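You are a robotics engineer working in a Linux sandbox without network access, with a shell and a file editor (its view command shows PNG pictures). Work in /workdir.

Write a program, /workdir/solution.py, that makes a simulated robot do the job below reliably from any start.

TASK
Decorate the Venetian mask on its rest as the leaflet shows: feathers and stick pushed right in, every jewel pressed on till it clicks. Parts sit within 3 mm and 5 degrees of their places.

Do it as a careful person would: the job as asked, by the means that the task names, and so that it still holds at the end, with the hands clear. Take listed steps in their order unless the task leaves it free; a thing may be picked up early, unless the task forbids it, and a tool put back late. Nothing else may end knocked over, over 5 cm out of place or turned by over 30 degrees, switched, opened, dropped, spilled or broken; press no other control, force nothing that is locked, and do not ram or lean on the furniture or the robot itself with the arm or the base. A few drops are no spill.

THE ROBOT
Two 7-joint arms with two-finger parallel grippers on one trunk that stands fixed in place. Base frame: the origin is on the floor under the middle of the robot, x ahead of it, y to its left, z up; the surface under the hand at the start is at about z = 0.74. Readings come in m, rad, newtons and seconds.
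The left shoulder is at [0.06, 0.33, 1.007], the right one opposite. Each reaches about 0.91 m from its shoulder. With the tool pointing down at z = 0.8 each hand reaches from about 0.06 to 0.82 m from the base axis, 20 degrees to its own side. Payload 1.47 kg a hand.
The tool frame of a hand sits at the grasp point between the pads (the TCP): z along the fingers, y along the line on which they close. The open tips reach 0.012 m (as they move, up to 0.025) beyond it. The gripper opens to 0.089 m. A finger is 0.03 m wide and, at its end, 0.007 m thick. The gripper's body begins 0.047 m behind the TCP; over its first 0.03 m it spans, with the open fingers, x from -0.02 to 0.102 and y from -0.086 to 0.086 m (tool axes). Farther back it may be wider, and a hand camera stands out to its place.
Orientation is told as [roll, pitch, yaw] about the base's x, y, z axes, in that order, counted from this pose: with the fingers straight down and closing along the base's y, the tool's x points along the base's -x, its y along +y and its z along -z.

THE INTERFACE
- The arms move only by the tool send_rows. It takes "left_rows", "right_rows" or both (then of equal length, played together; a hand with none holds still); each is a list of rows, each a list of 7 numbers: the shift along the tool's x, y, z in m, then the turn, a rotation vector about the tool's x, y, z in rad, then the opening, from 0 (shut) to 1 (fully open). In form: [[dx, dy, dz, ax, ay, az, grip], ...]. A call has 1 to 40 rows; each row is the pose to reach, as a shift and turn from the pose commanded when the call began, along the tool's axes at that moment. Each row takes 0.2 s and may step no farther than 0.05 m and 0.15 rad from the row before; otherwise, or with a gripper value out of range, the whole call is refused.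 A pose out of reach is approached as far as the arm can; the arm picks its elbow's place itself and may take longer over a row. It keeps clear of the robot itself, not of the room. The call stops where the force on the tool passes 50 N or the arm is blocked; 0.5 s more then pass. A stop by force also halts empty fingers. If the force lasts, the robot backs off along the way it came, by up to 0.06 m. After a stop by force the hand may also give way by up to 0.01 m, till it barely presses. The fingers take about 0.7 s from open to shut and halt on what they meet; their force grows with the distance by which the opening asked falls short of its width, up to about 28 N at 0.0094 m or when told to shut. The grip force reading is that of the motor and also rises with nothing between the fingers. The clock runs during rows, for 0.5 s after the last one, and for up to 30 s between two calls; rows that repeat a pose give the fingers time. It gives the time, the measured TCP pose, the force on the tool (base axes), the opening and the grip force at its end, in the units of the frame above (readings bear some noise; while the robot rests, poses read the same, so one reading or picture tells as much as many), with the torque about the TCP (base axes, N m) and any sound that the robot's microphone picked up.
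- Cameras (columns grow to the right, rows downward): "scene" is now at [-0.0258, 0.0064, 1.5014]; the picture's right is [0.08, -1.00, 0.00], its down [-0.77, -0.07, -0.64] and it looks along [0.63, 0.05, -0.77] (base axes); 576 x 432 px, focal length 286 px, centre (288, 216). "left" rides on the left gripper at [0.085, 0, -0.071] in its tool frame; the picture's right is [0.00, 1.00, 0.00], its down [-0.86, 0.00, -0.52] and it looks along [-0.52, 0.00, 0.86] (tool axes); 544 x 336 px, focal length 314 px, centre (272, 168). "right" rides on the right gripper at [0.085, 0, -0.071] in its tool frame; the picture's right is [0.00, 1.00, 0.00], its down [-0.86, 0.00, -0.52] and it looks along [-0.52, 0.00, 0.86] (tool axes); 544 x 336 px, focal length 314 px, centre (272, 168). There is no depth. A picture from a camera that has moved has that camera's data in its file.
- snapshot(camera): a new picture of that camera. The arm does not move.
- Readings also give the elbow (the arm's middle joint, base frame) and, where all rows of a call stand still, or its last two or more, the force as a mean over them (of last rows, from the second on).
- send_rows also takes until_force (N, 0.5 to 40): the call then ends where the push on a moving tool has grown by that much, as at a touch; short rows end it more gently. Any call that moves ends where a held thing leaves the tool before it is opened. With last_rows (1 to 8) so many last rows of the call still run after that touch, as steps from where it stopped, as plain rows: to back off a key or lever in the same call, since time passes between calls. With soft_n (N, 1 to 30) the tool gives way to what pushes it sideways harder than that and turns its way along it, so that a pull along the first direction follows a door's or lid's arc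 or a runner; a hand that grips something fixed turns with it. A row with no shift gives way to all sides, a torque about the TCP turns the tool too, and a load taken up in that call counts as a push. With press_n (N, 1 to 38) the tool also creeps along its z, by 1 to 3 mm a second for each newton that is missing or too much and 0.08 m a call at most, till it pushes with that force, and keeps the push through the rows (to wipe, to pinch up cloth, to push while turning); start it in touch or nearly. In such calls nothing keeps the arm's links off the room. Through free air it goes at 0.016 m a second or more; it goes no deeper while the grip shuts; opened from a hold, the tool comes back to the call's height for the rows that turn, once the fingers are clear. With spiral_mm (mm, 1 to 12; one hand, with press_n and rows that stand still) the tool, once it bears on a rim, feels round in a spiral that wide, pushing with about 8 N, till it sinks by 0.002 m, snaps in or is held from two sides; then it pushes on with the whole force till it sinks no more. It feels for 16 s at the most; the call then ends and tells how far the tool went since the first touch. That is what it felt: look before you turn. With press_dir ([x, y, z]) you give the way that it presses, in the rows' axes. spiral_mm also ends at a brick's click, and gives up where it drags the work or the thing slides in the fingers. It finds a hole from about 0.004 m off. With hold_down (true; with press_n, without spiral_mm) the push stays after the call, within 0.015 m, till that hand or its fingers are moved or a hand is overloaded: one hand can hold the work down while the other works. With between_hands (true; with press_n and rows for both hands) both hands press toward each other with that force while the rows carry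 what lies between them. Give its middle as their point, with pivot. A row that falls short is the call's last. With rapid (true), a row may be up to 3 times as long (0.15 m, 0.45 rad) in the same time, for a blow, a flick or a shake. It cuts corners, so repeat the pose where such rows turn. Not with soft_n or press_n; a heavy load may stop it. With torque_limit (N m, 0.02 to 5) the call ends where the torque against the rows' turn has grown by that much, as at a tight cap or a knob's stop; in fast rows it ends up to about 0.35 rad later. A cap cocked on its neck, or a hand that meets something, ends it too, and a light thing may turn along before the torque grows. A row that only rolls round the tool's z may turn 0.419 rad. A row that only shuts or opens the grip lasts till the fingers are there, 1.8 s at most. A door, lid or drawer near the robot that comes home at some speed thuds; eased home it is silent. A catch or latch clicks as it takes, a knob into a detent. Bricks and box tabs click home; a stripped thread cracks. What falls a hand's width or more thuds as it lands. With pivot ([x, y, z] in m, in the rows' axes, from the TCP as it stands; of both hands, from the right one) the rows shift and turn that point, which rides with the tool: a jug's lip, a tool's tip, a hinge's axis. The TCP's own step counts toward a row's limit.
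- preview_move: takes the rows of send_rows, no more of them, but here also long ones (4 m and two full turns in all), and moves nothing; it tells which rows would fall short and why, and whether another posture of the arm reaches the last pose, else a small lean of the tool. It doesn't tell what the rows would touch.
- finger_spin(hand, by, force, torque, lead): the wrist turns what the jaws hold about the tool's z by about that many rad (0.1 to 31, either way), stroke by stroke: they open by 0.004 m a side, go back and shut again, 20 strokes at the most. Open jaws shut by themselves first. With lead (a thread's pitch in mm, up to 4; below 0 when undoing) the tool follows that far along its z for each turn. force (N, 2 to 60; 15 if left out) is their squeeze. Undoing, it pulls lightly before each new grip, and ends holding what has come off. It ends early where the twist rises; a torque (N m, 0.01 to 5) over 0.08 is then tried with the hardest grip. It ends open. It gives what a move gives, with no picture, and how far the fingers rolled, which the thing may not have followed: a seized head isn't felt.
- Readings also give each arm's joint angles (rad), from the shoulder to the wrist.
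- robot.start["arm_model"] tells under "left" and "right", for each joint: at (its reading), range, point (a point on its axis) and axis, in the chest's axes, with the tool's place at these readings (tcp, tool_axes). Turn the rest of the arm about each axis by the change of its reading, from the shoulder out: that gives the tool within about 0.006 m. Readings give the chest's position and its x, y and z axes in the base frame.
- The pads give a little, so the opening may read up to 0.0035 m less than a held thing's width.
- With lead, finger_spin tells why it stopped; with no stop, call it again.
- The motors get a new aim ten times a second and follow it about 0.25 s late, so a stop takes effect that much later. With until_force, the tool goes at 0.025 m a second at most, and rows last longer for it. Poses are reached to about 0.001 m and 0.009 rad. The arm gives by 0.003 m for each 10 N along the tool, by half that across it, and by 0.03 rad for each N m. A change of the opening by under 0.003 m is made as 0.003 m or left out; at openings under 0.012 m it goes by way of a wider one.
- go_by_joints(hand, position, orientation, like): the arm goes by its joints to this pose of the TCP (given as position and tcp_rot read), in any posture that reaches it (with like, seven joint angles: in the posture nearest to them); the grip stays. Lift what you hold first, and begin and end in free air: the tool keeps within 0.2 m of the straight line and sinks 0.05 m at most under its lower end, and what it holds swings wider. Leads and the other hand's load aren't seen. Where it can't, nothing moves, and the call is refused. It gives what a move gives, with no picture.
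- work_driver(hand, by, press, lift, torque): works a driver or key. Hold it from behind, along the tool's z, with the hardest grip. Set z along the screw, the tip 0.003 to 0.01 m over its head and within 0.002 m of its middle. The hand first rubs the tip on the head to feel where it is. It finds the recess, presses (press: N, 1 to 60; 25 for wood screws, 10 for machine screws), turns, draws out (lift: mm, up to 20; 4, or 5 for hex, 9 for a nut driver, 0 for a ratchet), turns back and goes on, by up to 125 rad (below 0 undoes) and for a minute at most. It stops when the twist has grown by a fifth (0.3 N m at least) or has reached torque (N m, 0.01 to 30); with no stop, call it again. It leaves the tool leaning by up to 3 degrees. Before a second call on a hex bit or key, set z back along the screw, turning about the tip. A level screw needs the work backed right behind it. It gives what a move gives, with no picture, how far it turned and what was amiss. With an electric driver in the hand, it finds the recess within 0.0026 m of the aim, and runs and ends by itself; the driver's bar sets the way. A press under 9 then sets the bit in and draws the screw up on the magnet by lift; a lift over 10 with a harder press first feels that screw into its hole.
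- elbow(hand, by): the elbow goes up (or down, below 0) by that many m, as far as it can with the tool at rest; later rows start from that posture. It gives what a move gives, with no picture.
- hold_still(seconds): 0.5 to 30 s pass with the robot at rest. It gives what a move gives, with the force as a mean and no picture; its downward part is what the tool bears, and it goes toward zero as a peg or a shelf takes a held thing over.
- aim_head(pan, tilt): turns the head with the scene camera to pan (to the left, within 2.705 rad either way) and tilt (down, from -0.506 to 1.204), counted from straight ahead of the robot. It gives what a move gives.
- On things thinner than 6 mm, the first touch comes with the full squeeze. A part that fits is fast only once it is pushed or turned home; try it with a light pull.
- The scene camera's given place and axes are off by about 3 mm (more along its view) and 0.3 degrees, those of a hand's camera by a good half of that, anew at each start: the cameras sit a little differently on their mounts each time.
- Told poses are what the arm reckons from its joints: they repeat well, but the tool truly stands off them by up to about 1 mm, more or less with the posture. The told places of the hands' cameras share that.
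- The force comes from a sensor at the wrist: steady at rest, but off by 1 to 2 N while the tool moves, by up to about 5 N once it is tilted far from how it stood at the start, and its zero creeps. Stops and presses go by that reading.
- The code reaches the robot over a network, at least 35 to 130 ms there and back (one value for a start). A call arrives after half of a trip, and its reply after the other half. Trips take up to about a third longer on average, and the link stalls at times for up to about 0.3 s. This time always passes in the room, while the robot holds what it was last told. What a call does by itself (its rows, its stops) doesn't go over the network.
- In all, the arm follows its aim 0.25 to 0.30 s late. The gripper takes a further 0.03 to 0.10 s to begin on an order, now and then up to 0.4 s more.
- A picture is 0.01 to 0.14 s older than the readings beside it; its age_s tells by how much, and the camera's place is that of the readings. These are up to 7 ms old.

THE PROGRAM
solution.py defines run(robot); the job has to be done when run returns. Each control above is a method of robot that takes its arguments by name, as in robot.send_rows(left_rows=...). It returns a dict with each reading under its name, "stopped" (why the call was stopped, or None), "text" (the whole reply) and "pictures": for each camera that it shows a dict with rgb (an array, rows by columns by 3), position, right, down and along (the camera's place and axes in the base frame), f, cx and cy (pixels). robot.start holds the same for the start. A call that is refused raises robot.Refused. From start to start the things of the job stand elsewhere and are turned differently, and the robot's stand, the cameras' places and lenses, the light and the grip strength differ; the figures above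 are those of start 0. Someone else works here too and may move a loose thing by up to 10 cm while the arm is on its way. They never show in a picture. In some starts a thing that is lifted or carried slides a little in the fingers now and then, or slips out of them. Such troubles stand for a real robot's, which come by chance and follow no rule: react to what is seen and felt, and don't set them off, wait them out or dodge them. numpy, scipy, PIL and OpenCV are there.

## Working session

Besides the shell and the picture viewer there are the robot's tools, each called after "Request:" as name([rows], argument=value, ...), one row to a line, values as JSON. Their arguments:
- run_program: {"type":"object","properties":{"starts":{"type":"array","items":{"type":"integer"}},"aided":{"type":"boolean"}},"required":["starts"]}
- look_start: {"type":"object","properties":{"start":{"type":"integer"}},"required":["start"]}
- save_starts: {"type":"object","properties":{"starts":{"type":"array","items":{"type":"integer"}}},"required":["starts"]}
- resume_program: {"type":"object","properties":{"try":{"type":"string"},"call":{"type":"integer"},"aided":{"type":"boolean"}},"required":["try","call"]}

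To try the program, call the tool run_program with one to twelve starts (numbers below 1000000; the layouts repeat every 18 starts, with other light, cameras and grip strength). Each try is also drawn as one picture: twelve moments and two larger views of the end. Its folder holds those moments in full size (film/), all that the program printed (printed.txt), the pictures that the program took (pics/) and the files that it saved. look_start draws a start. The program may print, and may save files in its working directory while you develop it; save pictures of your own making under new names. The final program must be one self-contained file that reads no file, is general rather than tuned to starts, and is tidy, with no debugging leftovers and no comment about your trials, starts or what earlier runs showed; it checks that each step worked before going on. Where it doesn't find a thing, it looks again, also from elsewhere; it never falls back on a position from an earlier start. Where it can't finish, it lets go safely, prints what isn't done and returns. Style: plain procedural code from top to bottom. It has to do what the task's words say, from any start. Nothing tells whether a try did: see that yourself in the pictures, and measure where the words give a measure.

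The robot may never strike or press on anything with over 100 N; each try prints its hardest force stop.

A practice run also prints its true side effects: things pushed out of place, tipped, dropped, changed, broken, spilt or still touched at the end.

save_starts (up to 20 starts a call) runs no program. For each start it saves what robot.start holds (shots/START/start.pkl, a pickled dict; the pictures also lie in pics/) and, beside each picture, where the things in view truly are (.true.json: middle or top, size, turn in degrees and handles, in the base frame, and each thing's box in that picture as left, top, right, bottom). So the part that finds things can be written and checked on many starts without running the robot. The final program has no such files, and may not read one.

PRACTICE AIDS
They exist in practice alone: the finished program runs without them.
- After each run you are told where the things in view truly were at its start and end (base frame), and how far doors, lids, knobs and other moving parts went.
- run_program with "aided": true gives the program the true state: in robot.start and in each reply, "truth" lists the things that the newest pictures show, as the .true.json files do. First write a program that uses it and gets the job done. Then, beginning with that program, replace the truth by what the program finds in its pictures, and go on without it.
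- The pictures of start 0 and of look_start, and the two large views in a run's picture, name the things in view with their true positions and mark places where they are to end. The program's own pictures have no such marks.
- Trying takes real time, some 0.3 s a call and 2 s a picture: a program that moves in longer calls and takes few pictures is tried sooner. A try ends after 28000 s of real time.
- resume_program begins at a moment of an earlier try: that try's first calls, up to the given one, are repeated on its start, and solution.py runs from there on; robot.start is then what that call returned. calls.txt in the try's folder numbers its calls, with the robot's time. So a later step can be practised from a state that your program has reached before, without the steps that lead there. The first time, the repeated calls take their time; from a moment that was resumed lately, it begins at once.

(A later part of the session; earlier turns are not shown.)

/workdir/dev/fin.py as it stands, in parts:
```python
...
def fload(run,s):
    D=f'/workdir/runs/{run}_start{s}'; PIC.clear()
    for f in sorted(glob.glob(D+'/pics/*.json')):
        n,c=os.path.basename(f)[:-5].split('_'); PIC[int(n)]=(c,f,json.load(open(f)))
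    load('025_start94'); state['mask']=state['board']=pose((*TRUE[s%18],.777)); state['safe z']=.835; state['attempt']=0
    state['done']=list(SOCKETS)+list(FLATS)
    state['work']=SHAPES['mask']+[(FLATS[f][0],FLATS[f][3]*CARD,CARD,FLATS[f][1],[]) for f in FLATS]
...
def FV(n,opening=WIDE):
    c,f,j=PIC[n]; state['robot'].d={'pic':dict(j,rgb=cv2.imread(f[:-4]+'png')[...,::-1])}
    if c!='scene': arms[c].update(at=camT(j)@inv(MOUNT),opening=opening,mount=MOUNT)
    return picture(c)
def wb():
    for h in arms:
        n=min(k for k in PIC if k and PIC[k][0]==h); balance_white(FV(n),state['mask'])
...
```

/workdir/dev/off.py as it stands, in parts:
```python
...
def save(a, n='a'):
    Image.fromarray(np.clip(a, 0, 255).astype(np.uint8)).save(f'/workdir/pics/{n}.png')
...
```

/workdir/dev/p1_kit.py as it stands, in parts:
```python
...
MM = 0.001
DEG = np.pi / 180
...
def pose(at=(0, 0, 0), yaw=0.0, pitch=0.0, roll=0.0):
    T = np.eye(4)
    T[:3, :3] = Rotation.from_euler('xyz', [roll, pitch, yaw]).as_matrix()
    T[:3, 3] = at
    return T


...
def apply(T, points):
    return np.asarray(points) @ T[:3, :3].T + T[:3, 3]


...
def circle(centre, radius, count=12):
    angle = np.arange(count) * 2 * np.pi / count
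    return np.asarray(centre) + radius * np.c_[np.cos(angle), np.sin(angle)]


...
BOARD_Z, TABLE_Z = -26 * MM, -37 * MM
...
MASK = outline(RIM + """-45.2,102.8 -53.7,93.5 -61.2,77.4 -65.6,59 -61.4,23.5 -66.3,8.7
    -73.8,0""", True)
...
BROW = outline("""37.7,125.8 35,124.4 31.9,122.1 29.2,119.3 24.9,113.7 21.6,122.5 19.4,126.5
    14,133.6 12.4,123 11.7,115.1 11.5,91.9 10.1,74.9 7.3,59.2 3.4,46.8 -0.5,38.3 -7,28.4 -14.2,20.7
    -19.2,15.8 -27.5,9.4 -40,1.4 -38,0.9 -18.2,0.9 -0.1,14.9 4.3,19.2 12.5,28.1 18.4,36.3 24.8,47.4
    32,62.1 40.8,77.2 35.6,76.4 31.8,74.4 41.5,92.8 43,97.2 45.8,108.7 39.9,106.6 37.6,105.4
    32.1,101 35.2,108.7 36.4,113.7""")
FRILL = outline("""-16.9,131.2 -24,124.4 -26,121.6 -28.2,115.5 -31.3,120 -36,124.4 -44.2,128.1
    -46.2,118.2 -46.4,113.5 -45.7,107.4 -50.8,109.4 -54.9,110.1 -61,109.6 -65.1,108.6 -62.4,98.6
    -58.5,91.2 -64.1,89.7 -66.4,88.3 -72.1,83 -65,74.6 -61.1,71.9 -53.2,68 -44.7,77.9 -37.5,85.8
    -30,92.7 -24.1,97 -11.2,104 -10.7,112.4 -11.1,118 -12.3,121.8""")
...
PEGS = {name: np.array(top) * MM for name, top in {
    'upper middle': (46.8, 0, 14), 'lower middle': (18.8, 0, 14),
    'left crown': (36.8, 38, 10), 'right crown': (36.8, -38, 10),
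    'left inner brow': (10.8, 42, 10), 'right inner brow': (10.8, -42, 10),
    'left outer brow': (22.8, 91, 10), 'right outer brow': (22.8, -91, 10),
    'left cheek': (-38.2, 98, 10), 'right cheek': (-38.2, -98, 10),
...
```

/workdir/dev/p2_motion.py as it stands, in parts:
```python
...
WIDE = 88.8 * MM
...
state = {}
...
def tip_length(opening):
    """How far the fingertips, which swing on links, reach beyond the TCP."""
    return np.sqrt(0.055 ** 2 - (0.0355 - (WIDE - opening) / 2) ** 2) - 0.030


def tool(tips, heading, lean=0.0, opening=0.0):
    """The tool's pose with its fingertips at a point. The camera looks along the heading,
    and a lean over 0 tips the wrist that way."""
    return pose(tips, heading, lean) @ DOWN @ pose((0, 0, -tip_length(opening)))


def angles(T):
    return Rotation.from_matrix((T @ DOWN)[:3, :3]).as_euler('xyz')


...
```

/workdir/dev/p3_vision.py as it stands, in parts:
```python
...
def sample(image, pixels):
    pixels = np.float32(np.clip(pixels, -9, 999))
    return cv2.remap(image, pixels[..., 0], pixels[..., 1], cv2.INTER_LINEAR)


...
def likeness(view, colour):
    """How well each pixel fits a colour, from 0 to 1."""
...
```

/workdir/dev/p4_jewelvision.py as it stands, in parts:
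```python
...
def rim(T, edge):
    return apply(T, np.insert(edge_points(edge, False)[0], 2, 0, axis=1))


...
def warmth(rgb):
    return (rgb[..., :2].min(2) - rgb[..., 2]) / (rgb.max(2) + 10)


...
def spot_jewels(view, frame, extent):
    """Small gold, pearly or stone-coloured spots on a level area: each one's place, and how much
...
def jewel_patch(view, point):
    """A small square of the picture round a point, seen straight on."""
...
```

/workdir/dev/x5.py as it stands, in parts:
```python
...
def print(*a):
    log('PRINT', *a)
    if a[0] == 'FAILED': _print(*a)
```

```bash
cd /workdir/dev; cat ed.py; echo ------; cat mk.sh; echo ------; cat fin.py; echo ------; cat c58.py; echo ------; cat c59.py; echo -----; cat dbg.py; echo ----; cat x5.py
```

```text
import glob
def ed(*pairs):
    for a,b in zip(pairs[::2],pairs[1::2]):
        fs=[f for f in sorted(glob.glob('/workdir/dev/p[0-9]_*.py'))+['/workdir/dev/dbg.py'] if a in open(f).read()]
        if len(fs)!=1 or open(fs[0]).read().count(a)!=1: print('!!! NO UNIQUE MATCH',fs,a[:70]); continue
        s=open(fs[0]).read(); open(fs[0],'w').write(s.replace(a,b))
def fn(src):
    """replaces whole top-level functions by name; unknown ones go in front of the next known one"""
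    import re
    pend=''
    for part in re.split(r'\n\n\n(?=def )',src.strip('\n')):
        name=re.match(r'def (\w+)',part).group(1)
        for f in sorted(glob.glob('/workdir/dev/p[0-9]_*.py')):
            s=open(f).read(); m=re.search(r'^def %s\(.*?(?=\n\n\n|\n*\Z)'%name,s,re.S|re.M)
            if m: open(f,'w').write(s[:m.start()]+pend+part+s[m.end():]); pend=''; break
        else: pend+=part+'\n\n\n'
    if pend: print('!!! NOT PLACED',pend[:60])
def rm(*names):
    import re
    for name in names:
        for f in sorted(glob.glob('/workdir/dev/p[0-9]_*.py')):
            s=open(f).read(); open(f,'w').write(re.sub(r'^def %s\(.*?(\n\n\n|\Z)'%name,'',s,flags=re.S|re.M).rstrip('\n')+'\n')
------
#!/bin/sh
# mk.sh [extra files]: builds solution.py with debugging; "mk.sh final" builds it without
cd /workdir/dev
if [ "$1" = final ]; then cat p[0-9]_*.py > ../solution.py; else cat p[0-9]_*.py dbg.py "$@" > ../solution.py; fi
python3 lint.py
------
# offline harness for final-build runs (told camera poses only): F=fload(run,start); FV(i)
from off import *
import off, json
PIC={}
def fload(run,s):
    D=f'/workdir/runs/{run}_start{s}'; PIC.clear()
    for f in sorted(glob.glob(D+'/pics/*.json')):
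        n,c=os.path.basename(f)[:-5].split('_'); PIC[int(n)]=(c,f,json.load(open(f)))
    load('025_start94'); state['mask']=state['board']=pose((*TRUE[s%18],.777)); state['safe z']=.835; state['attempt']=0
    state['done']=list(SOCKETS)+list(FLATS)
    state['work']=SHAPES['mask']+[(FLATS[f][0],FLATS[f][3]*CARD,CARD,FLATS[f][1],[]) for f in FLATS]
def camT(j):
    T=pose(j['position']); T[:3,:3]=Rotation.from_matrix(np.c_[j['right'],j['down'],j['along']]).as_matrix(); return T
def FV(n,opening=WIDE):
    c,f,j=PIC[n]; state['robot'].d={'pic':dict(j,rgb=cv2.imread(f[:-4]+'png')[...,::-1])}
    if c!='scene': arms[c].update(at=camT(j)@inv(MOUNT),opening=opening,mount=MOUNT)
    return picture(c)
def wb():
    for h in arms:
        n=min(k for k in PIC if k and PIC[k][0]==h); balance_white(FV(n),state['mask'])
def flist(a,b):
    o=[]
    for n in sorted(PIC):
        c,f,j=PIC[n]
        if a<=n<=b:
            T=inv(state['board'])@camT(j)@inv(MOUNT); o.append(f'{n}S' if c=='scene' else f"{n}{c[0]}({T[0,3]*1e3:.0f},{T[1,3]*1e3:.0f},{T[2,3]*1e3:.0f})")
    print(' '.join(o))
def fshow(ns,cols=3,gain=1.25):
    ims=[]
    for n in ns:
        n=max(k for k in PIC if k<=n); im=np.clip(FV(n)['rgb']*gain,0,255).astype(np.uint8)[:336,:544].copy(); cv2.putText(im,str(n),(5,15),0,.5,(255,255,0)); ims.append(im)
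    sheet(ims,cols)
------
from fin import *
fload('029',153); wb(); ims=[]
for a,b,p in ((479,481,(-145,50)),(589,591,(-140,85)),(595,597,(-140,85))):
    vs=[FV(a),FV(b)]; p=apply(state['board'],np.r_[p,-20]*MM)
    near=[s for s,_ in spot_jewels(vs[0],pose(p),(.015,.015)) if norm(s-p)<.025]; p=near[0]
    for c in ('pearl','red'):
        J,s=fit_jewel(vs,c,p); print(a,stone_colour(vs,p),c,round(s,2),(J[:3,3]-p)*1e3,round(tilt_of(J)/DEG),round(np.arctan2(J[1,2],J[0,2])/DEG),[round(float(agreement(q,c,J)),2) for q in labelled_patches(vs,c,J[:3,3])])
        if c=='pearl':
            row=[jdraw(vs,c,J,1)]
            for q in labelled_patches(vs,c,J[:3,3]):
                for k in ('labels','weights'): row.append(cv2.resize(np.uint8(np.moveaxis(q[k],0,2)*255),row[0].shape[:1]*2,interpolation=0))
            ims.append(np.hstack(row))
sheet(ims,1)
fload('029',151); ims=[]
ks=[k for k in sorted(PIC) if k and PIC[k][0]=='left'][:6]
fload('029',151)
for s,n in ((151,314),(151,ks[5]),(151,232),(160,253)):
    fload('029',s); v=FV(n); g,px=plan_view(v,state['board']@pose((-.04,.08,BOARD_Z)),(.07,.08),.0004); im=np.clip(sample(v['rgb'],px)*1.8,0,255).astype(np.uint8)
    for poly,col in ((MASK,(0,255,0)),(FRILL,(255,255,0)),(circle((-.008,.058),.063,60),(0,255,255))):
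        cv2.polylines(im,[np.int32((poly-(-.11,0))/.0004)],True,col,1)
    ims.append(im)
sheet(ims,4,'b')
------
from fin import *
fload('029',151); state['mask']=np.eye(4)
for peg,(c,h) in JEWELS.items():
    o=[]
    for ahead in (-7,-10,-12):
        w=jewel_width(c); G=pose(PEGS[peg]-UP*5*MM,h*DEG)@tool((-ahead*MM,0,0),0,0,w); best=[]
        for q,(c2,_) in JEWELS.items():
            if q==peg: continue
            P=np.insert(circle(PEGS[q][:2],jewel_width(c2)/2,36),2,PEGS[q][2]+MM,axis=1); x,y,z=apply(inv(G),P).T
            best.append((round(float(np.maximum(abs(x)-.015,abs(y)-w/2-.0025-.0075).min())*1e3,1),q))
        o.append(min(best))
    print(peg,o)
-----

import pickle as _pk, time as _time, traceback as _tb
np.set_printoptions(precision=1, suppress=True, linewidth=200)
_log = {'f': None, 'calls': 0, 'meta': {}, 'depth': 0, 'name': '', 'truth': [], 'M0': None}
def log(*a):
    if _log['f'] is None: _log['f'] = open('log.txt', 'w')
    _log['f'].write(f"[{_log['calls']}] " + ' '.join(str(x) for x in a) + '\n'); _log['f'].flush()
def _six(T): return np.r_[T[:3, 3] * 1e3, Rotation.from_matrix(T[:3, :3]).as_euler('xyz') / DEG]
def _s(v): return '(' + ' '.join(f'{x:.1f}' for x in v) + ')'
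def _rel(T): return _s(_six(inv(state['board']) @ T if 'board' in state else T))
def _tell(*names):
    for t in _log['truth']:
        if 'yaw' in t and any(n in t['name'] for n in names) and 'board' in state:
            log('      truth', t['name'], _s((t['centre'] - state['board'][:3, 3]) * 1e3), t['yaw'], t['tilt'])
class Spy:
    def __init__(s, r): s._r = r; s.start = r.start; s.Refused = r.Refused
    def __getattr__(s, n):
        f = getattr(s._r, n)
        def g(**k):
            _log['calls'] += 1
            r = f(**k)
            if n == 'send_rows':
                h = 'left' if 'left_rows' in k else 'right'
                extra = [l[:150] for l in r['text'].split('\n') if not l.startswith(('left', 'right', 'chest', 'head', 't:', 'stopped in row'))]
                st = r['stopped'] or ''
                if extra or st or k.get('until_force', 5) != 5:
                    log('    mv', h[0], k.get('until_force', ''), _s((r[h + '_position'] + arms[h]['offset'] - state['board'][:3, 3]) * 1e3) if 'board' in state else '', 'F', _s(r[h + '_contact_force']), 'w', round(r[h + '_opening'] * 1e3, 1), 'T' if 'as much as was asked' in st else st[:140], *extra)
            if n == 'go_by_joints': log('    JOINTS', k['hand'], _s(arms[k['hand']]['joints']), _s(r[k['hand'] + '_joint angles']), r['stopped'], 'dt', round(r['t'] - state['reply']['t'], 1))
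            if n == 'snapshot':
                if 'heard' in r['text']: log('HEARD in snapshot', r['text'])
                c = k['camera']; _log['truth'] = r.get('truth', [])
                d = {a: b for a, b in state['reply'].items() if a.startswith(('left_', 'right_'))}
                d.update(pic={a: b for a, b in r['pictures'][c].items() if a != 'rgb'}, cam=c, gains=state['gains'][c].copy(), mount=arms[c]['mount'] if c in arms else None,
                         truth=_log['truth'], name=_log['name'], where=[f.name for f in _tb.extract_stack()[:-2] if f.name != 'w'][-1], **{a: state.get(a) for a in ('mask', 'board')}, done=list(state['done']), offsets={h: arms[h]['offset'] for h in arms})
                _log['meta'][_log['calls']] = d; cv2.imwrite(f"v{_log['calls']:03d}.png", np.uint8(r['pictures'][c]['rgb'])[..., ::-1])
            return r
        return g
def _trace(name, show):
    f = globals()[name]
    def w(*a, **k):
        r = f(*a, **k); show(r, *a, **k); return r
    globals()[name] = w
def _nm(shape): return next((n for n, s in SHAPES.items() if s is shape), 'work')
def _key(): n = _log['name']; return JEWELS[n][0] + (' s' if JEWELS[n][0] == 'pearl' else ' j') if n in JEWELS else n.replace(' brow', ' yellow').replace(' frill', ' pink')
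def _near(J):
    L = [t for t in _log['truth'] if 'jewel' in t['name'] or 'stud' in t['name']]
    if not L: return ''
    t = min(L, key=lambda t: norm(t['centre'] - J[:3, 3])); return f"err {_s((J[:3, 3] - t['centre']) * 1e3)} {t['name'][:5]} T{t['tilt']}"
_trace('search', lambda r, v, sh, *a: log('  search', _nm(sh), f'{r[0]:.2f}', _rel(r[1])))
_trace('fit_outline', lambda r, v, sh, *a: log('  fit', _nm(sh), len(v), f'{r[1]:.2f}', _rel(r[0])))
_trace('refine_jewel', lambda r, v, c, T, *a: log('  jewel', c, len(v), f'{r[1]:.2f}', _s(apply(inv(state['board']), r[0][:3, 3]) * 1e3), 'moved', _s((r[0] - T)[:3, 3] * 1e3), 'tilt', round(tilt_of(r[0]) / DEG), 'az', round(np.arctan2(r[0][1, 2], r[0][0, 2]) / DEG), _near(r[0])))
_trace('take', lambda r, h, G, w, *a: log('  take', h, _rel(r @ DOWN), 'off', _s((r - G)[:3, 3] * 1e3), 'w', round(w * 1e3, 1), round(arms[h]['opening'] * 1e3, 1), state['reply'][h + '_grasp_force']))
_trace('sight', lambda r, h, n, held: (log('  SIGHT', n, _s(_six(inv(held) @ r))), _tell(_key(), 'card mask')))
_trace('check_part', lambda r, h, n: (log('  CHECK', n, _s(np.r_[r[1][:3] * 1e3, r[1][3:] / DEG])), _tell(_key(), 'card mask')))
_trace('calibrate', lambda r, h: log('  CAL', h, _s(_six(state['mask'])), _s(_six(inv(MOUNT) @ arms[h]['mount']))))
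_persist = persist
def persist(step, name):
    _log['name'] = name; log('STEP', name, 't', state['reply'].get('t'), 'cpu', round(_time.process_time()))
    if step is push_home and name == 'purple feather':
        picture('scene'); log('BEFORE PUSH'); _tell('feather', 'stick', 'card mask', 'board')
    _log['meta'][name + '2' * (step is push_home)] = _pk.dumps((_log['calls'], {k: v for k, v in state.items() if k not in ('robot', 'overviews', 'reply')}, arms))
    if state['reply'].get('t', 0) > _log.get('limit', 2200) and step is not push_home: return True
    ok = True if state['done'].count(name) > (step is push_home) else _persist(step, name)
    if not ok: print('FAILED', name)
    return ok or (step in (set_jewel, lay_flat) and 'dropped' in _log)
_print = print
def print(*a): log('PRINT', *a); _print(*[str(x)[:90] for x in a])
_run = run
def run(robot):
    try:
        _run(Spy(robot))
        if 'truth' in robot.start:
            _log['name'] = 'end'; picture('scene'); _tell('feather', 'stick', 'card mask')
    except Exception:
        log(_tb.format_exc()); raise
    finally:
        _pk.dump(_log['meta'], open('meta.pk', 'wb'))
----

# chaos for flats only: early drops, forced set-aside in half of them
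_log.update(limit=1700, dropped=set(), rng=None, force=set())
_getattr = Spy.__getattr__
def _chaos(s, n):
    g = _getattr(s, n)
    if n != 'send_rows': return g
    def c(**k):
        if _log['rng'] is None: _log['rng'] = np.random.default_rng(int(np.sum(s.start['pictures']['scene']['rgb'], dtype=np.int64)))
        h = 'left' if 'left_rows' in k else 'right'; rows = k[h + '_rows']; name = _log['name']
        if len(k) == 1 and arms[h]['taken'] is not None and norm(rows[-1][:2]) > .05 and name in FLATS and name not in _log['dropped']:
            _log['dropped'].add(name)
            if _log['rng'].random() < (1 if name == 'crown' else .6):
                i = int(_log['rng'].integers(0, max(1, len(rows) - 3))) if _log['rng'].random() < .4 else 0
                rows = rows[:i] + [r[:6] + [min(1, (arms[h]['opening'] + .012) / WIDE)] for r in rows[i:i + 2]]
                if i == 0 and _log['rng'].random() < .6: rows = [[0] * 6 + [rows[0][6]]] * 2
                r = g(**{h + '_rows': rows}); r['stopped'] = 'the held thing left the tool'
                if _log['rng'].random() < .5: _log['force'].add(name)
                log('CHAOS', name, _s((r[h + '_position'] - state['board'][:3, 3]) * 1e3), 'forced' * (name in _log['force']))
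                return r
        return g(**k)
    return c
Spy.__getattr__ = _chaos
_pick_part = pick_part
def pick_part(hand, name, T):
    if name in _log['force']:
        _log['force'].discard(name); state['bad grips'].append(T @ grip_of(name)[0])
    return _pick_part(hand, name, T)
_set_aside = set_aside
def set_aside(name, T):
    log('ASIDE', name, _rel(T), 'home', _rel(state['homes'][name]) if name in state['homes'] else None); _set_aside(name, T)
del STAGES[2:]
def print(*a):
    log('PRINT', *a)
    if a[0] == 'FAILED': _print(*a)
```

```bash
cd /workdir/dev; cat off.py; echo ------; cat b7.py; ls /tmp/b7_* ; ls ../runs | tr '\n' ' '; df -h /workdir | tail -1
```

```text
# offline harness: loads the solution's parts and replays saved pictures: load(run dir); V(call number)
import glob, pickle, time, os, sys
from PIL import Image
for _f in sorted(glob.glob('/workdir/dev/p[0-9]_*.py')): exec(compile(open(_f).read(), _f, 'exec'))
np.set_printoptions(precision=2, suppress=True, linewidth=170)
class Fake:
    def snapshot(s, camera): return {'pictures': {camera: s.d['pic']}}
META = {}
def load(D):
    D = glob.glob(f'/workdir/runs/{D}')[0] if D[0] != '/' else D
    META.clear(); META.update({k: v for k, v in pickle.load(open(D + '/meta.pk', 'rb')).items() if isinstance(k, int)})
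    r = Fake(); r.D = D; r.start = META[min(META)]; begin(r); return META
def V(n):
    d = META[n]; r = state['robot']; d['pic']['rgb'] = cv2.imread(f'{r.D}/v{n:03d}.png')[..., ::-1]; r.d = d
    for h in arms: arms[h]['offset'] = d['offsets'][h]
    read(d); state['gains'][d['cam']] = d['gains']; state.update({k: d[k] for k in ('mask', 'board', 'done')})
    state['work'] = SHAPES['mask'] + [(FLATS[f][0], FLATS[f][3] * CARD, CARD, FLATS[f][1], []) for f in d['done'] if f in FLATS]
    if d['cam'] != 'scene': arms[d['cam']]['mount'] = d['mount']
    v = picture(d['cam']); v['d'] = d; return v
def save(a, n='a'):
    Image.fromarray(np.clip(a, 0, 255).astype(np.uint8)).save(f'/workdir/pics/{n}.png')
for _f in glob.glob('/workdir/pics/a.png'): os.remove(_f)
def sheet(ims, cols, n='a'):
    H = max(i.shape[0] for i in ims); W = max(i.shape[1] for i in ims)
    ims = [np.pad(i, ((0, H - i.shape[0]), (0, W - i.shape[1]), (0, 0))) for i in ims]
    while len(ims) % cols: ims.append(ims[0] * 0)
    save(np.vstack([np.hstack(ims[i:i + cols]) for i in range(0, len(ims), cols)]), n)
def draw(v, shape, T, sc=1, im=None):
    if im is None: im = cv2.resize(np.clip(v['rgb'] * (.6 + .4 * v['clear'][..., None]) + 40 * (1 - v['clear'][..., None]), 0, 255).astype(np.uint8), None, fx=sc, fy=sc, interpolation=cv2.INTER_CUBIC)
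    r = match_edges(v, shape, T, 2); e = misfit(v, T, r)
    for p, ee, s in zip(project(v, apply(T, r[:, :3])), e, r[:, 7]):
        cv2.circle(im, tuple(np.int32(np.round((p + .5) * sc - .5))), 1 if sc > 1 else 0, (0, 255, 0) if abs(ee) < 1.2 and s > .3 else (255, 0, 0), -1)
    return im
def jdraw(vs, c, T, gain=1.3):
    o = []
    for v in vs:
        p = jewel_patch(v, T[:3, 3]); im = cv2.resize(np.clip(sample(v['rgb'], p['pixels']) * gain, 0, 255).astype(np.uint8), None, fx=2.5, fy=2.5, interpolation=cv2.INTER_CUBIC)
        for sh in draw_jewel(p, c, T):
            cv2.drawContours(im, cv2.findContours(np.uint8(cv2.resize(np.float32(sh), None, fx=2.5, fy=2.5) > .5), cv2.RETR_LIST, 1)[0], -1, (255, 0, 255), 1)
        o.append(im)
    return np.hstack(o)
def six(T): u = untwist(T); return np.r_[u[:3] * 1e3, u[3:] / DEG]
TRUE = {0:(.477,.13),1:(.427,-.07),2:(.527,-.02),3:(.527,-.07),4:(.477,.08),5:(.577,.03),6:(.527,.03),7:(.577,.03),8:(.527,.03),9:(.477,.08),10:(.577,-.07),11:(.527,-.07),12:(.527,-.02),13:(.477,.08),14:(.477,.08),15:(.477,-.02),16:(.427,-.07),17:(.527,.03)}
------
from off import *
import re
from multiprocessing import Pool
def one(D):
    load(D); seen={}; out=[]; rng=np.random.default_rng(1)
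    for l in open(D+'/log.txt'):
        m=re.match(r'\[(\d+)\]   jewel \w+ 2 [\d.]+ \(([^)]*)\)',l)
        if not m: continue
        n=int(m[1]); p=np.array(m[2].split(),float)*MM; key=tuple((p[:2]/.012).round())
        seen[key]=seen.get(key,0)+1
        if seen[key]>1: continue
        ks=[k for k in META if k<=n][-2:]; vs=[V(k) for k in ks]; p=apply(state['board'],p)
        L=[t for k in META if n-6<k<n+4 for t in META[k]['truth'] if ('jewel' in t['name'] or 'stud' in t['name']) and norm(t['centre']-p)<.012]
        q=p+np.r_[rng.normal(0,1.5*MM,2),0]; q[2]=floor_under(q)+JEWEL_MIDDLE
        for v in vs:
            for T,e in surfaces()[1:]:
                if T[2,3]>q[2]+.012: cover(v,rim(T,e),False)
        c,J=make_out_jewel(vs,q); t=L[0] if L else None
        e=(J[:3,3]-t['centre'])*1e3 if t else None
        plain=(t and c and c in t['name'] and t['tilt']<3 and tilt_of(J)<.1) or (not t and not c) or (t and c and t['tilt']>80 and abs(tilt_of(J)/DEG-t['tilt'])<12 and norm(e)<2.2)
        out.append((plain,f"{D[-2:]} {n} {c} tilt {tilt_of(J)/DEG:.0f} z {(J-state['board'])[2,3]*1e3:.0f} "+(f"{t['name'][:5]} {t['tilt']} {e.round(1)}" if t else 'NONE')))
    return out
if __name__=='__main__':
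    with Pool(4) as P: R=sum(P.map(one,sorted(glob.glob(f'/workdir/runs/{sys.argv[1]}_*'))),[])
    print(sum(bool(r[0]) for r in R),'plain'); print('\n'.join(r[1] for r in R if not r[0]))
/tmp/b7_023_old.txt
/tmp/b7_027_old.txt
002_start1 003_start0 004_start0 005_start7 005_start8 006_start8 007_start24 007_start31 007_start32 007_start4 007_start5 007_start7 008_start0 009_start0 010_start0 011_start0 012_start0 013_start0 014_start0 015_start0 016_start0 017_start0 018_start0 019_start0 020_start0 021_start0 022_start37 022_start40 022_start41 022_start43 022_start46 022_start48 022_start49 022_start50 023_start54 023_start56 023_start57 023_start58 023_start59 023_start60 023_start61 023_start62 023_start65 023_start67 023_start68 023_start70 024_start55 024_start63 024_start64 024_start66 024_start69 024_start71 024_start72 024_start75 024_start76 024_start79 024_start85 024_start88 025_start100 025_start102 025_start103 025_start104 025_start106 025_start107 025_start91 025_start94 025_start95 025_start96 025_start97 025_start99 026_start15 026_start2 027_start109 027_start110 027_start111 027_start112 027_start116 027_start117 027_start118 027_start119 027_start120 027_start123 027_start125 027_start126 028_start127 028_start128 028_start129 028_start130 028_start131 028_start135 028_start136 028_start138 029_start145 029_start148 029_start149 029_start150 029_start151 029_start153 029_start154 029_start156 029_start157 029_start158 029_start160 029_start161 /dev/vda        252G  7.5G   74G  10% /
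```

```bash
cd /workdir/dev; python3 c58.py; cat ../runs/029_start160/printed.txt
```

```text
479 pearl pearl 0.42 [-1.74  1.71  0.08] 126 129 [0.42, 0.95]
479 pearl red 0.37 [ 0.92  1.81 -2.28] 118 25 [0.37, 0.83]
589 pearl pearl 0.69 [ 0.04 -1.56 -2.57] 180 0 [0.69, 0.93]
589 pearl red 0.63 [ 0.71  0.32 -4.03] 124 55 [0.63, 0.79]
595 pearl pearl 0.92 [-0.53 -0.9  -2.08] 180 0 [0.92, 0.93]
595 pearl red 0.79 [ 1.34 -0.7  -2.61] 128 -35 [0.8, 0.79]
crown: it slipped out of the fingers
crown: it slipped out of the fingers
left crown: it slipped out of the fingers
left crown: the left arm fell short
right outer brow: it slipped out of the fingers
left outer brow: its jewel was not found
left outer brow: its jewel was not found
left outer brow: the right arm fell short
left outer brow: the left hand met something
left outer brow: stopped in row 5 (left hand): the held thing left the tool; the commanded pose is now the measured one
left outer brow: the mask is not where it was
left outer brow: the mask is not where it was
left outer brow: it slipped out of the fingers
left outer brow: the mask is not where it was
left outer brow: the mask is not where it was
left outer brow: the mask is not where it was
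left outer brow: the mask is not where it was
right cheek: the mask is not where it was
right cheek: the mask is not where it was
right cheek: the mask is not where it was
right cheek: the mask is not where it was
left cheek: the mask is not where it was
left cheek: the mask is not where it was
left cheek: the mask is not where it was
left cheek: the mask is not where it was
left cheek: the mask is not where it was
left cheek: the mask is not where it was
left cheek: the mask is not where it was
left cheek: the mask is not where it was
left cheek: the mask is not where it was
left cheek: the mask is not where it was
left cheek: the mask is not where it was
left cheek: the mask is not where it was
left outer brow: the mask is not where it was
left outer brow: the mask is not where it was
left outer brow: the mask is not where it was
left outer brow: the mask is not where it was
left outer brow: the mask is not where it was
left outer brow: the mask is not where it was
left outer brow: the mask is not where it was
left outer brow: the mask is not where it was
left outer brow: the mask is not where it was
left outer brow: the mask is not where it was
left outer brow: the mask is not where it was
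left outer brow: the mask is not where it was
left cheek: the mask is not where it was
left cheek: the mask is not where it was
left cheek: the mask is not where it was
left cheek: the right arm fell short
left cheek: the mask is not where it was
left cheek: the mask is not where it was
left cheek: the mask is not where it was
left cheek: the mask is not where it was
left cheek: the mask is not where it was
left cheek: the mask is not where it was
left cheek: the mask is not where it was
left cheek: the mask is not where it was
Not done: set the jewel at the left outer brow; set the jewel at the left cheek; push home the purple feather; push home the orange feather; push home the teal feather; push home the stick
```

View /workdir/pics/b.png

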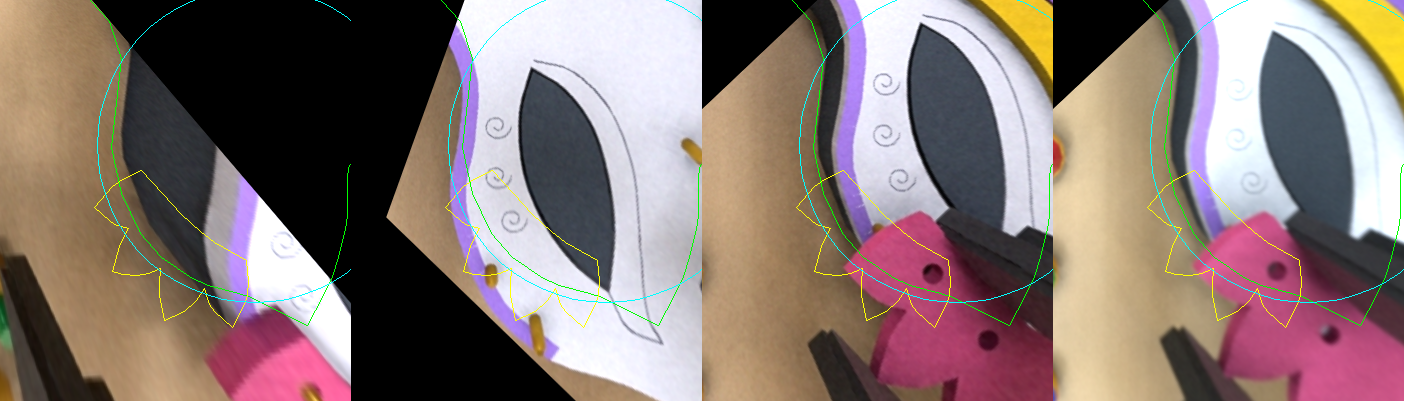

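View /workdir/pics/a.png

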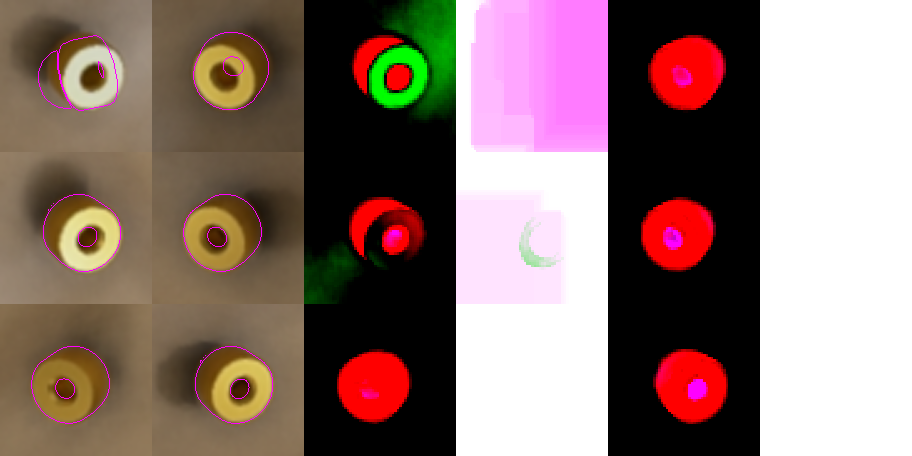

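```bash
cd /workdir/dev; for f in p[0-9]_*.py; do cmp $f bak10/$f; done
cat > c60.py <<'E'
from fin import *
fload('029',153); wb()
for a,p in ((479,(-145,50)),(589,(-140,85)),(597,(-140,85))):
    v=FV(a); p=apply(state['board'],np.r_[p,-20]*MM)
    p=[s for s,_ in spot_jewels(v,pose(p),(.015,.015)) if norm(s-p)<.025][0]
    q=jewel_patch(v,p); rgb=sample(v['rgb'],q['pixels']); i=np.unravel_index(rgb.sum(2).argmax(),rgb.shape[:2])
    hsv=cv2.cvtColor(v['rgb'],cv2.COLOR_RGB2HSV)
    print(a,rgb[i],cv2.cvtColor(rgb,cv2.COLOR_RGB2HSV)[i],warmth(rgb)[i],'median v',np.median(hsv[...,2]),'patch median',np.median(rgb.reshape(-1,3),0), sample(likeness(v,'quill'),q['pixels'])[i])
E
python3 c60.py; cat /tmp/b7_023_old.txt /tmp/b7_027_old.txt
```

```text
479 [214.56 216.83 194.88] [ 66.2    0.1  216.83] 0.08675368 median v 97.485085 patch median [137.27 118.    96.18] 0.46896407
589 [235.75 229.7  175.31] [ 53.99   0.26 235.75] 0.22129613 median v 120.108604 patch median [135.92 115.63  91.34] 1.0
597 [222.59 199.47 100.43] [ 48.65   0.55 222.59] 0.42581007 median v 132.15417 patch median [131.31 110.54  84.6 ] 1.0
144 plain

256 plain
09 982 None tilt 100 z 1 white 0 [  2.6  -2.1 -15.2]
11 708 None tilt 0 z 11 blue  0 [-0.6 -0.1  0.9]
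12 791 teal tilt 133 z -21 teal  128 [-0.8 -0.6 -2.2]
16 569 pearl tilt 138 z 6 green 180 [1.8 0.8 0.1]
16 588 pearl tilt 0 z -16 green 180 [ 0.1 -0.   3.8]
16 604 None tilt 131 z -21 green 180 [-0.5  2.5 -0.8]
16 703 green tilt 111 z -19 green 90 [-0.6  1.1 -0. ]
18 640 blue tilt 0 z -19 NONE
18 680 blue tilt 0 z -19 NONE
23 715 teal tilt 0 z -20 NONE
23 735 teal tilt 0 z -20 NONE
23 750 teal tilt 0 z -20 NONE
25 637 None tilt 0 z -19 teal  0 [ 0.7 -0.7  0.4]
```

```bash
cd /workdir/dev; cat > c61.py <<'E'
from fin import *
fload('029',151); state['mask']=state['board']=np.eye(4)
def beside(bearing, ahead=0):
    corner = (pose((-10 * MM, 61 * MM, BOARD_Z + 6.5 * MM), bearing * DEG) @ pose((58 * MM, ahead * MM, 0), 90 * DEG, 0, 47 * DEG))
    return state['mask'] @ corner @ tool((-15 * MM, WIDE / 2, 0), 0, 0, WIDE)
way = [beside(115, -25),beside(115,-12), *map(beside, range(115, 171, 5)), beside(170,10), beside(170, 20)]
way=[way[0]@pose((0,0,-d*MM)) for d in (90,60,30,15)]+way+[way[-1]@pose((0,0,-d*MM)) for d in (15,30,60,90)]
obs={'wall':np.vstack([rim(pose((0,0,z*MM)),MASK) for z in range(-26,1,1)]),'frill':np.vstack([rim(pose((0,0,z*MM)),FRILL) for z in (0,4)]),'brow':rim(np.eye(4),BROW),
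 'jew':np.vstack([np.insert(circle(p[:2],.008),2,p[2]+z,axis=1) for p in PEGS.values() for z in (0,.008)])}
tip=tip_length(WIDE)
def box(P,lo,hi):
    d=np.maximum(np.array(lo)-P,P-np.array(hi)); return (norm(np.maximum(d,0),axis=1)+np.minimum(d.max(1),0)).min()*1e3
im=np.full((700,700,3),255,np.uint8); px=lambda P:np.int32(np.c_[(.25-P[:,1])*2500,(.08-P[:,0])*2500])
for e,c in((MASK,(0,0,0)),(FRILL,(255,0,150)),(BROW,(200,200,0))): cv2.polylines(im,[px(e)],True,c)
for T in way:
    o=[]
    for k,P in obs.items():
        Q=apply(inv(T),P); o.append(f"{k} {box(Q,(-.015,-WIDE/2-.007,-.047),(.015,-WIDE/2,tip)):5.1f} {box(Q,(-.015,WIDE/2,-.047),(.015,WIDE/2+.007,tip)):5.1f} {box(Q,(-.02,-.086,-.077),(.102,.086,-.047)):5.1f}")
    f=apply(T,[(x,y,tip) for x,y in((-.015,-WIDE/2),(.015,-WIDE/2),(.015,-WIDE/2-.007),(-.015,-WIDE/2-.007))]); b=apply(T,[(x,-.086,-.047) for x in(-.02,.102)])
    cv2.polylines(im,[px(f)],True,(0,0,255)); cv2.polylines(im,[px(b)],False,(0,160,0))
    print((T[:3,3]*1e3).round(),(angles(T)/DEG).round(),' | '.join(o),'low',(f[:,2].min()*1e3+26).round(1),(b[:,2].min()*1e3+26).round(1))
save(im)
E
python3 c61.py
```

```text
[-17. 171.  83.] [  47.   -0. -155.] wall  82.2 107.3 138.5 | frill  67.8 102.8 122.8 | brow  80.3 107.1 137.6 | jew  81.4  94.2 130.0 low 62.8 77.7
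[ -8. 151.  62.] [  47.   -0. -155.] wall  53.4  86.4 108.6 | frill  39.6  82.6  93.5 | brow  51.2  86.4 107.6 | jew  58.5  71.2 100.9 low 42.3 57.2
[  2. 131.  42.] [  47.   -0. -155.] wall  27.0  65.9  78.8 | frill  13.8  65.6  64.8 | brow  24.6  65.9  77.6 | jew  42.2  47.9  72.4 low 21.8 36.8
[  6. 121.  31.] [  47.   -0. -155.] wall  16.0  55.7  63.9 | frill   8.8  60.8  50.9 | brow  16.5  55.7  62.6 | jew  39.2  37.7  58.7 low 11.6 26.5
[ 11. 111.  21.] [  47.   -0. -155.] wall   5.1  45.4  49.0 | frill   8.8  59.5  36.9 | brow  16.1  45.4  47.6 | jew  39.2  28.6  45.7 low 1.4 16.3
[ -1. 105.  21.] [  47.   -0. -155.] wall   3.7  45.4  47.8 | frill   8.6  58.7  32.2 | brow  19.0  45.4  47.6 | jew  31.1  28.6  39.7 low 1.4 16.3
[-12. 100.  21.] [  47.   -0. -155.] wall   2.7  46.7  47.7 | frill   3.6  57.1  30.6 | brow  27.1  45.4  47.6 | jew  26.0  30.2  37.2 low 1.4 16.3
[-15. 100.  21.] [  47.    0. -150.] wall   2.9  47.0  47.8 | frill   2.8  57.2  30.6 | brow  32.1  45.4  51.1 | jew  24.9  29.4  36.3 low 1.4 16.3
[-19. 100.  21.] [  47.    0. -145.] wall   3.5  47.3  48.3 | frill   3.2  56.6  31.1 | brow  36.8  45.4  54.9 | jew  24.0  28.7  36.0 low 1.4 16.3
[-22.  99.  21.] [  47.    0. -140.] wall   3.5  47.7  48.2 | frill   4.0  55.1  31.9 | brow  41.6  45.4  58.9 | jew  24.1  28.3  36.1 low 1.4 16.3
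[-25.  97.  21.] [  47.    0. -135.] wall   3.6  48.2  48.3 | frill   5.1  53.5  32.3 | brow  46.4  45.4  63.2 | jew  24.4  28.3  36.5 low 1.4 16.3
[-28.  96.  21.] [  47.    0. -130.] wall   3.8  48.8  48.4 | frill   4.2  51.9  32.2 | brow  51.1  45.4  67.6 | jew  23.4  28.2  36.9 low 1.4 16.3
[-31.  94.  21.] [  47.    0. -125.] wall   3.6  49.5  48.3 | frill   4.4  50.4  32.4 | brow  55.7  45.5  72.2 | jew  21.8  28.4  37.6 low 1.4 16.3
[-34.  92.  21.] [  47.    0. -120.] wall   3.9  50.3  48.6 | frill   5.1  48.9  33.1 | brow  60.2  45.6  76.9 | jew  20.9  28.8  38.3 low 1.4 16.3
[-37.  90.  21.] [  47.    0. -115.] wall   4.7  51.2  49.1 | frill   6.1  47.6  34.2 | brow  64.6  45.9  81.7 | jew  20.6  29.4  38.3 low 1.4 16.3
[-39.  88.  21.] [  47.    0. -110.] wall   4.5  52.1  48.9 | frill   7.4  46.5  35.6 | brow  68.7  46.2  86.5 | jew  20.9  30.1  38.6 low 1.4 16.3
[-41.  85.  21.] [  47.    0. -105.] wall   4.3  53.2  48.9 | frill   9.2  45.5  37.5 | brow  72.5  46.8  91.4 | jew  21.4  31.1  39.1 low 1.4 16.3
[-43.  82.  21.] [  47.    0. -100.] wall   4.3  54.4  48.6 | frill   9.7  44.6  38.1 | brow  75.6  47.4  94.7 | jew  22.0  32.3  39.8 low 1.4 16.3
[-45.  72.  21.] [  47.    0. -100.] wall   3.7  56.2  48.4 | frill   9.7  48.0  38.1 | brow  68.8  47.3  88.8 | jew  22.0  30.8  39.8 low 1.4 16.3
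[-47.  62.  21.] [  47.    0. -100.] wall   3.7  57.3  48.4 | frill   9.8  52.4  38.1 | brow  61.7  46.6  83.7 | jew  22.1  30.5  39.8 low 1.4 16.3
[-58.  64.  31.] [  47.    0. -100.] wall  14.6  69.4  63.4 | frill   9.8  57.0  53.1 | brow  67.0  59.2  97.2 | jew  22.1  44.8  54.8 low 11.6 26.5
[-68.  66.  42.] [  47.    0. -100.] wall  25.6  72.9  78.4 | frill  15.3  63.8  68.1 | brow  75.0  72.3 111.1 | jew  27.4  51.2  69.8 low 21.8 36.8
[-90.  70.  62.] [  47.    0. -100.] wall  52.1  87.0 108.4 | frill  41.1  82.4  98.1 | brow  96.1  98.4 139.6 | jew  49.4  69.9  99.8 low 42.3 57.2
[-112.   74.   83.] [  47.    0. -100.] wall  81.1 107.2 138.4 | frill  70.2 102.8 128.1 | brow 121.0 123.6 168.7 | jew  76.1  93.2 129.8 low 62.8 77.7
```

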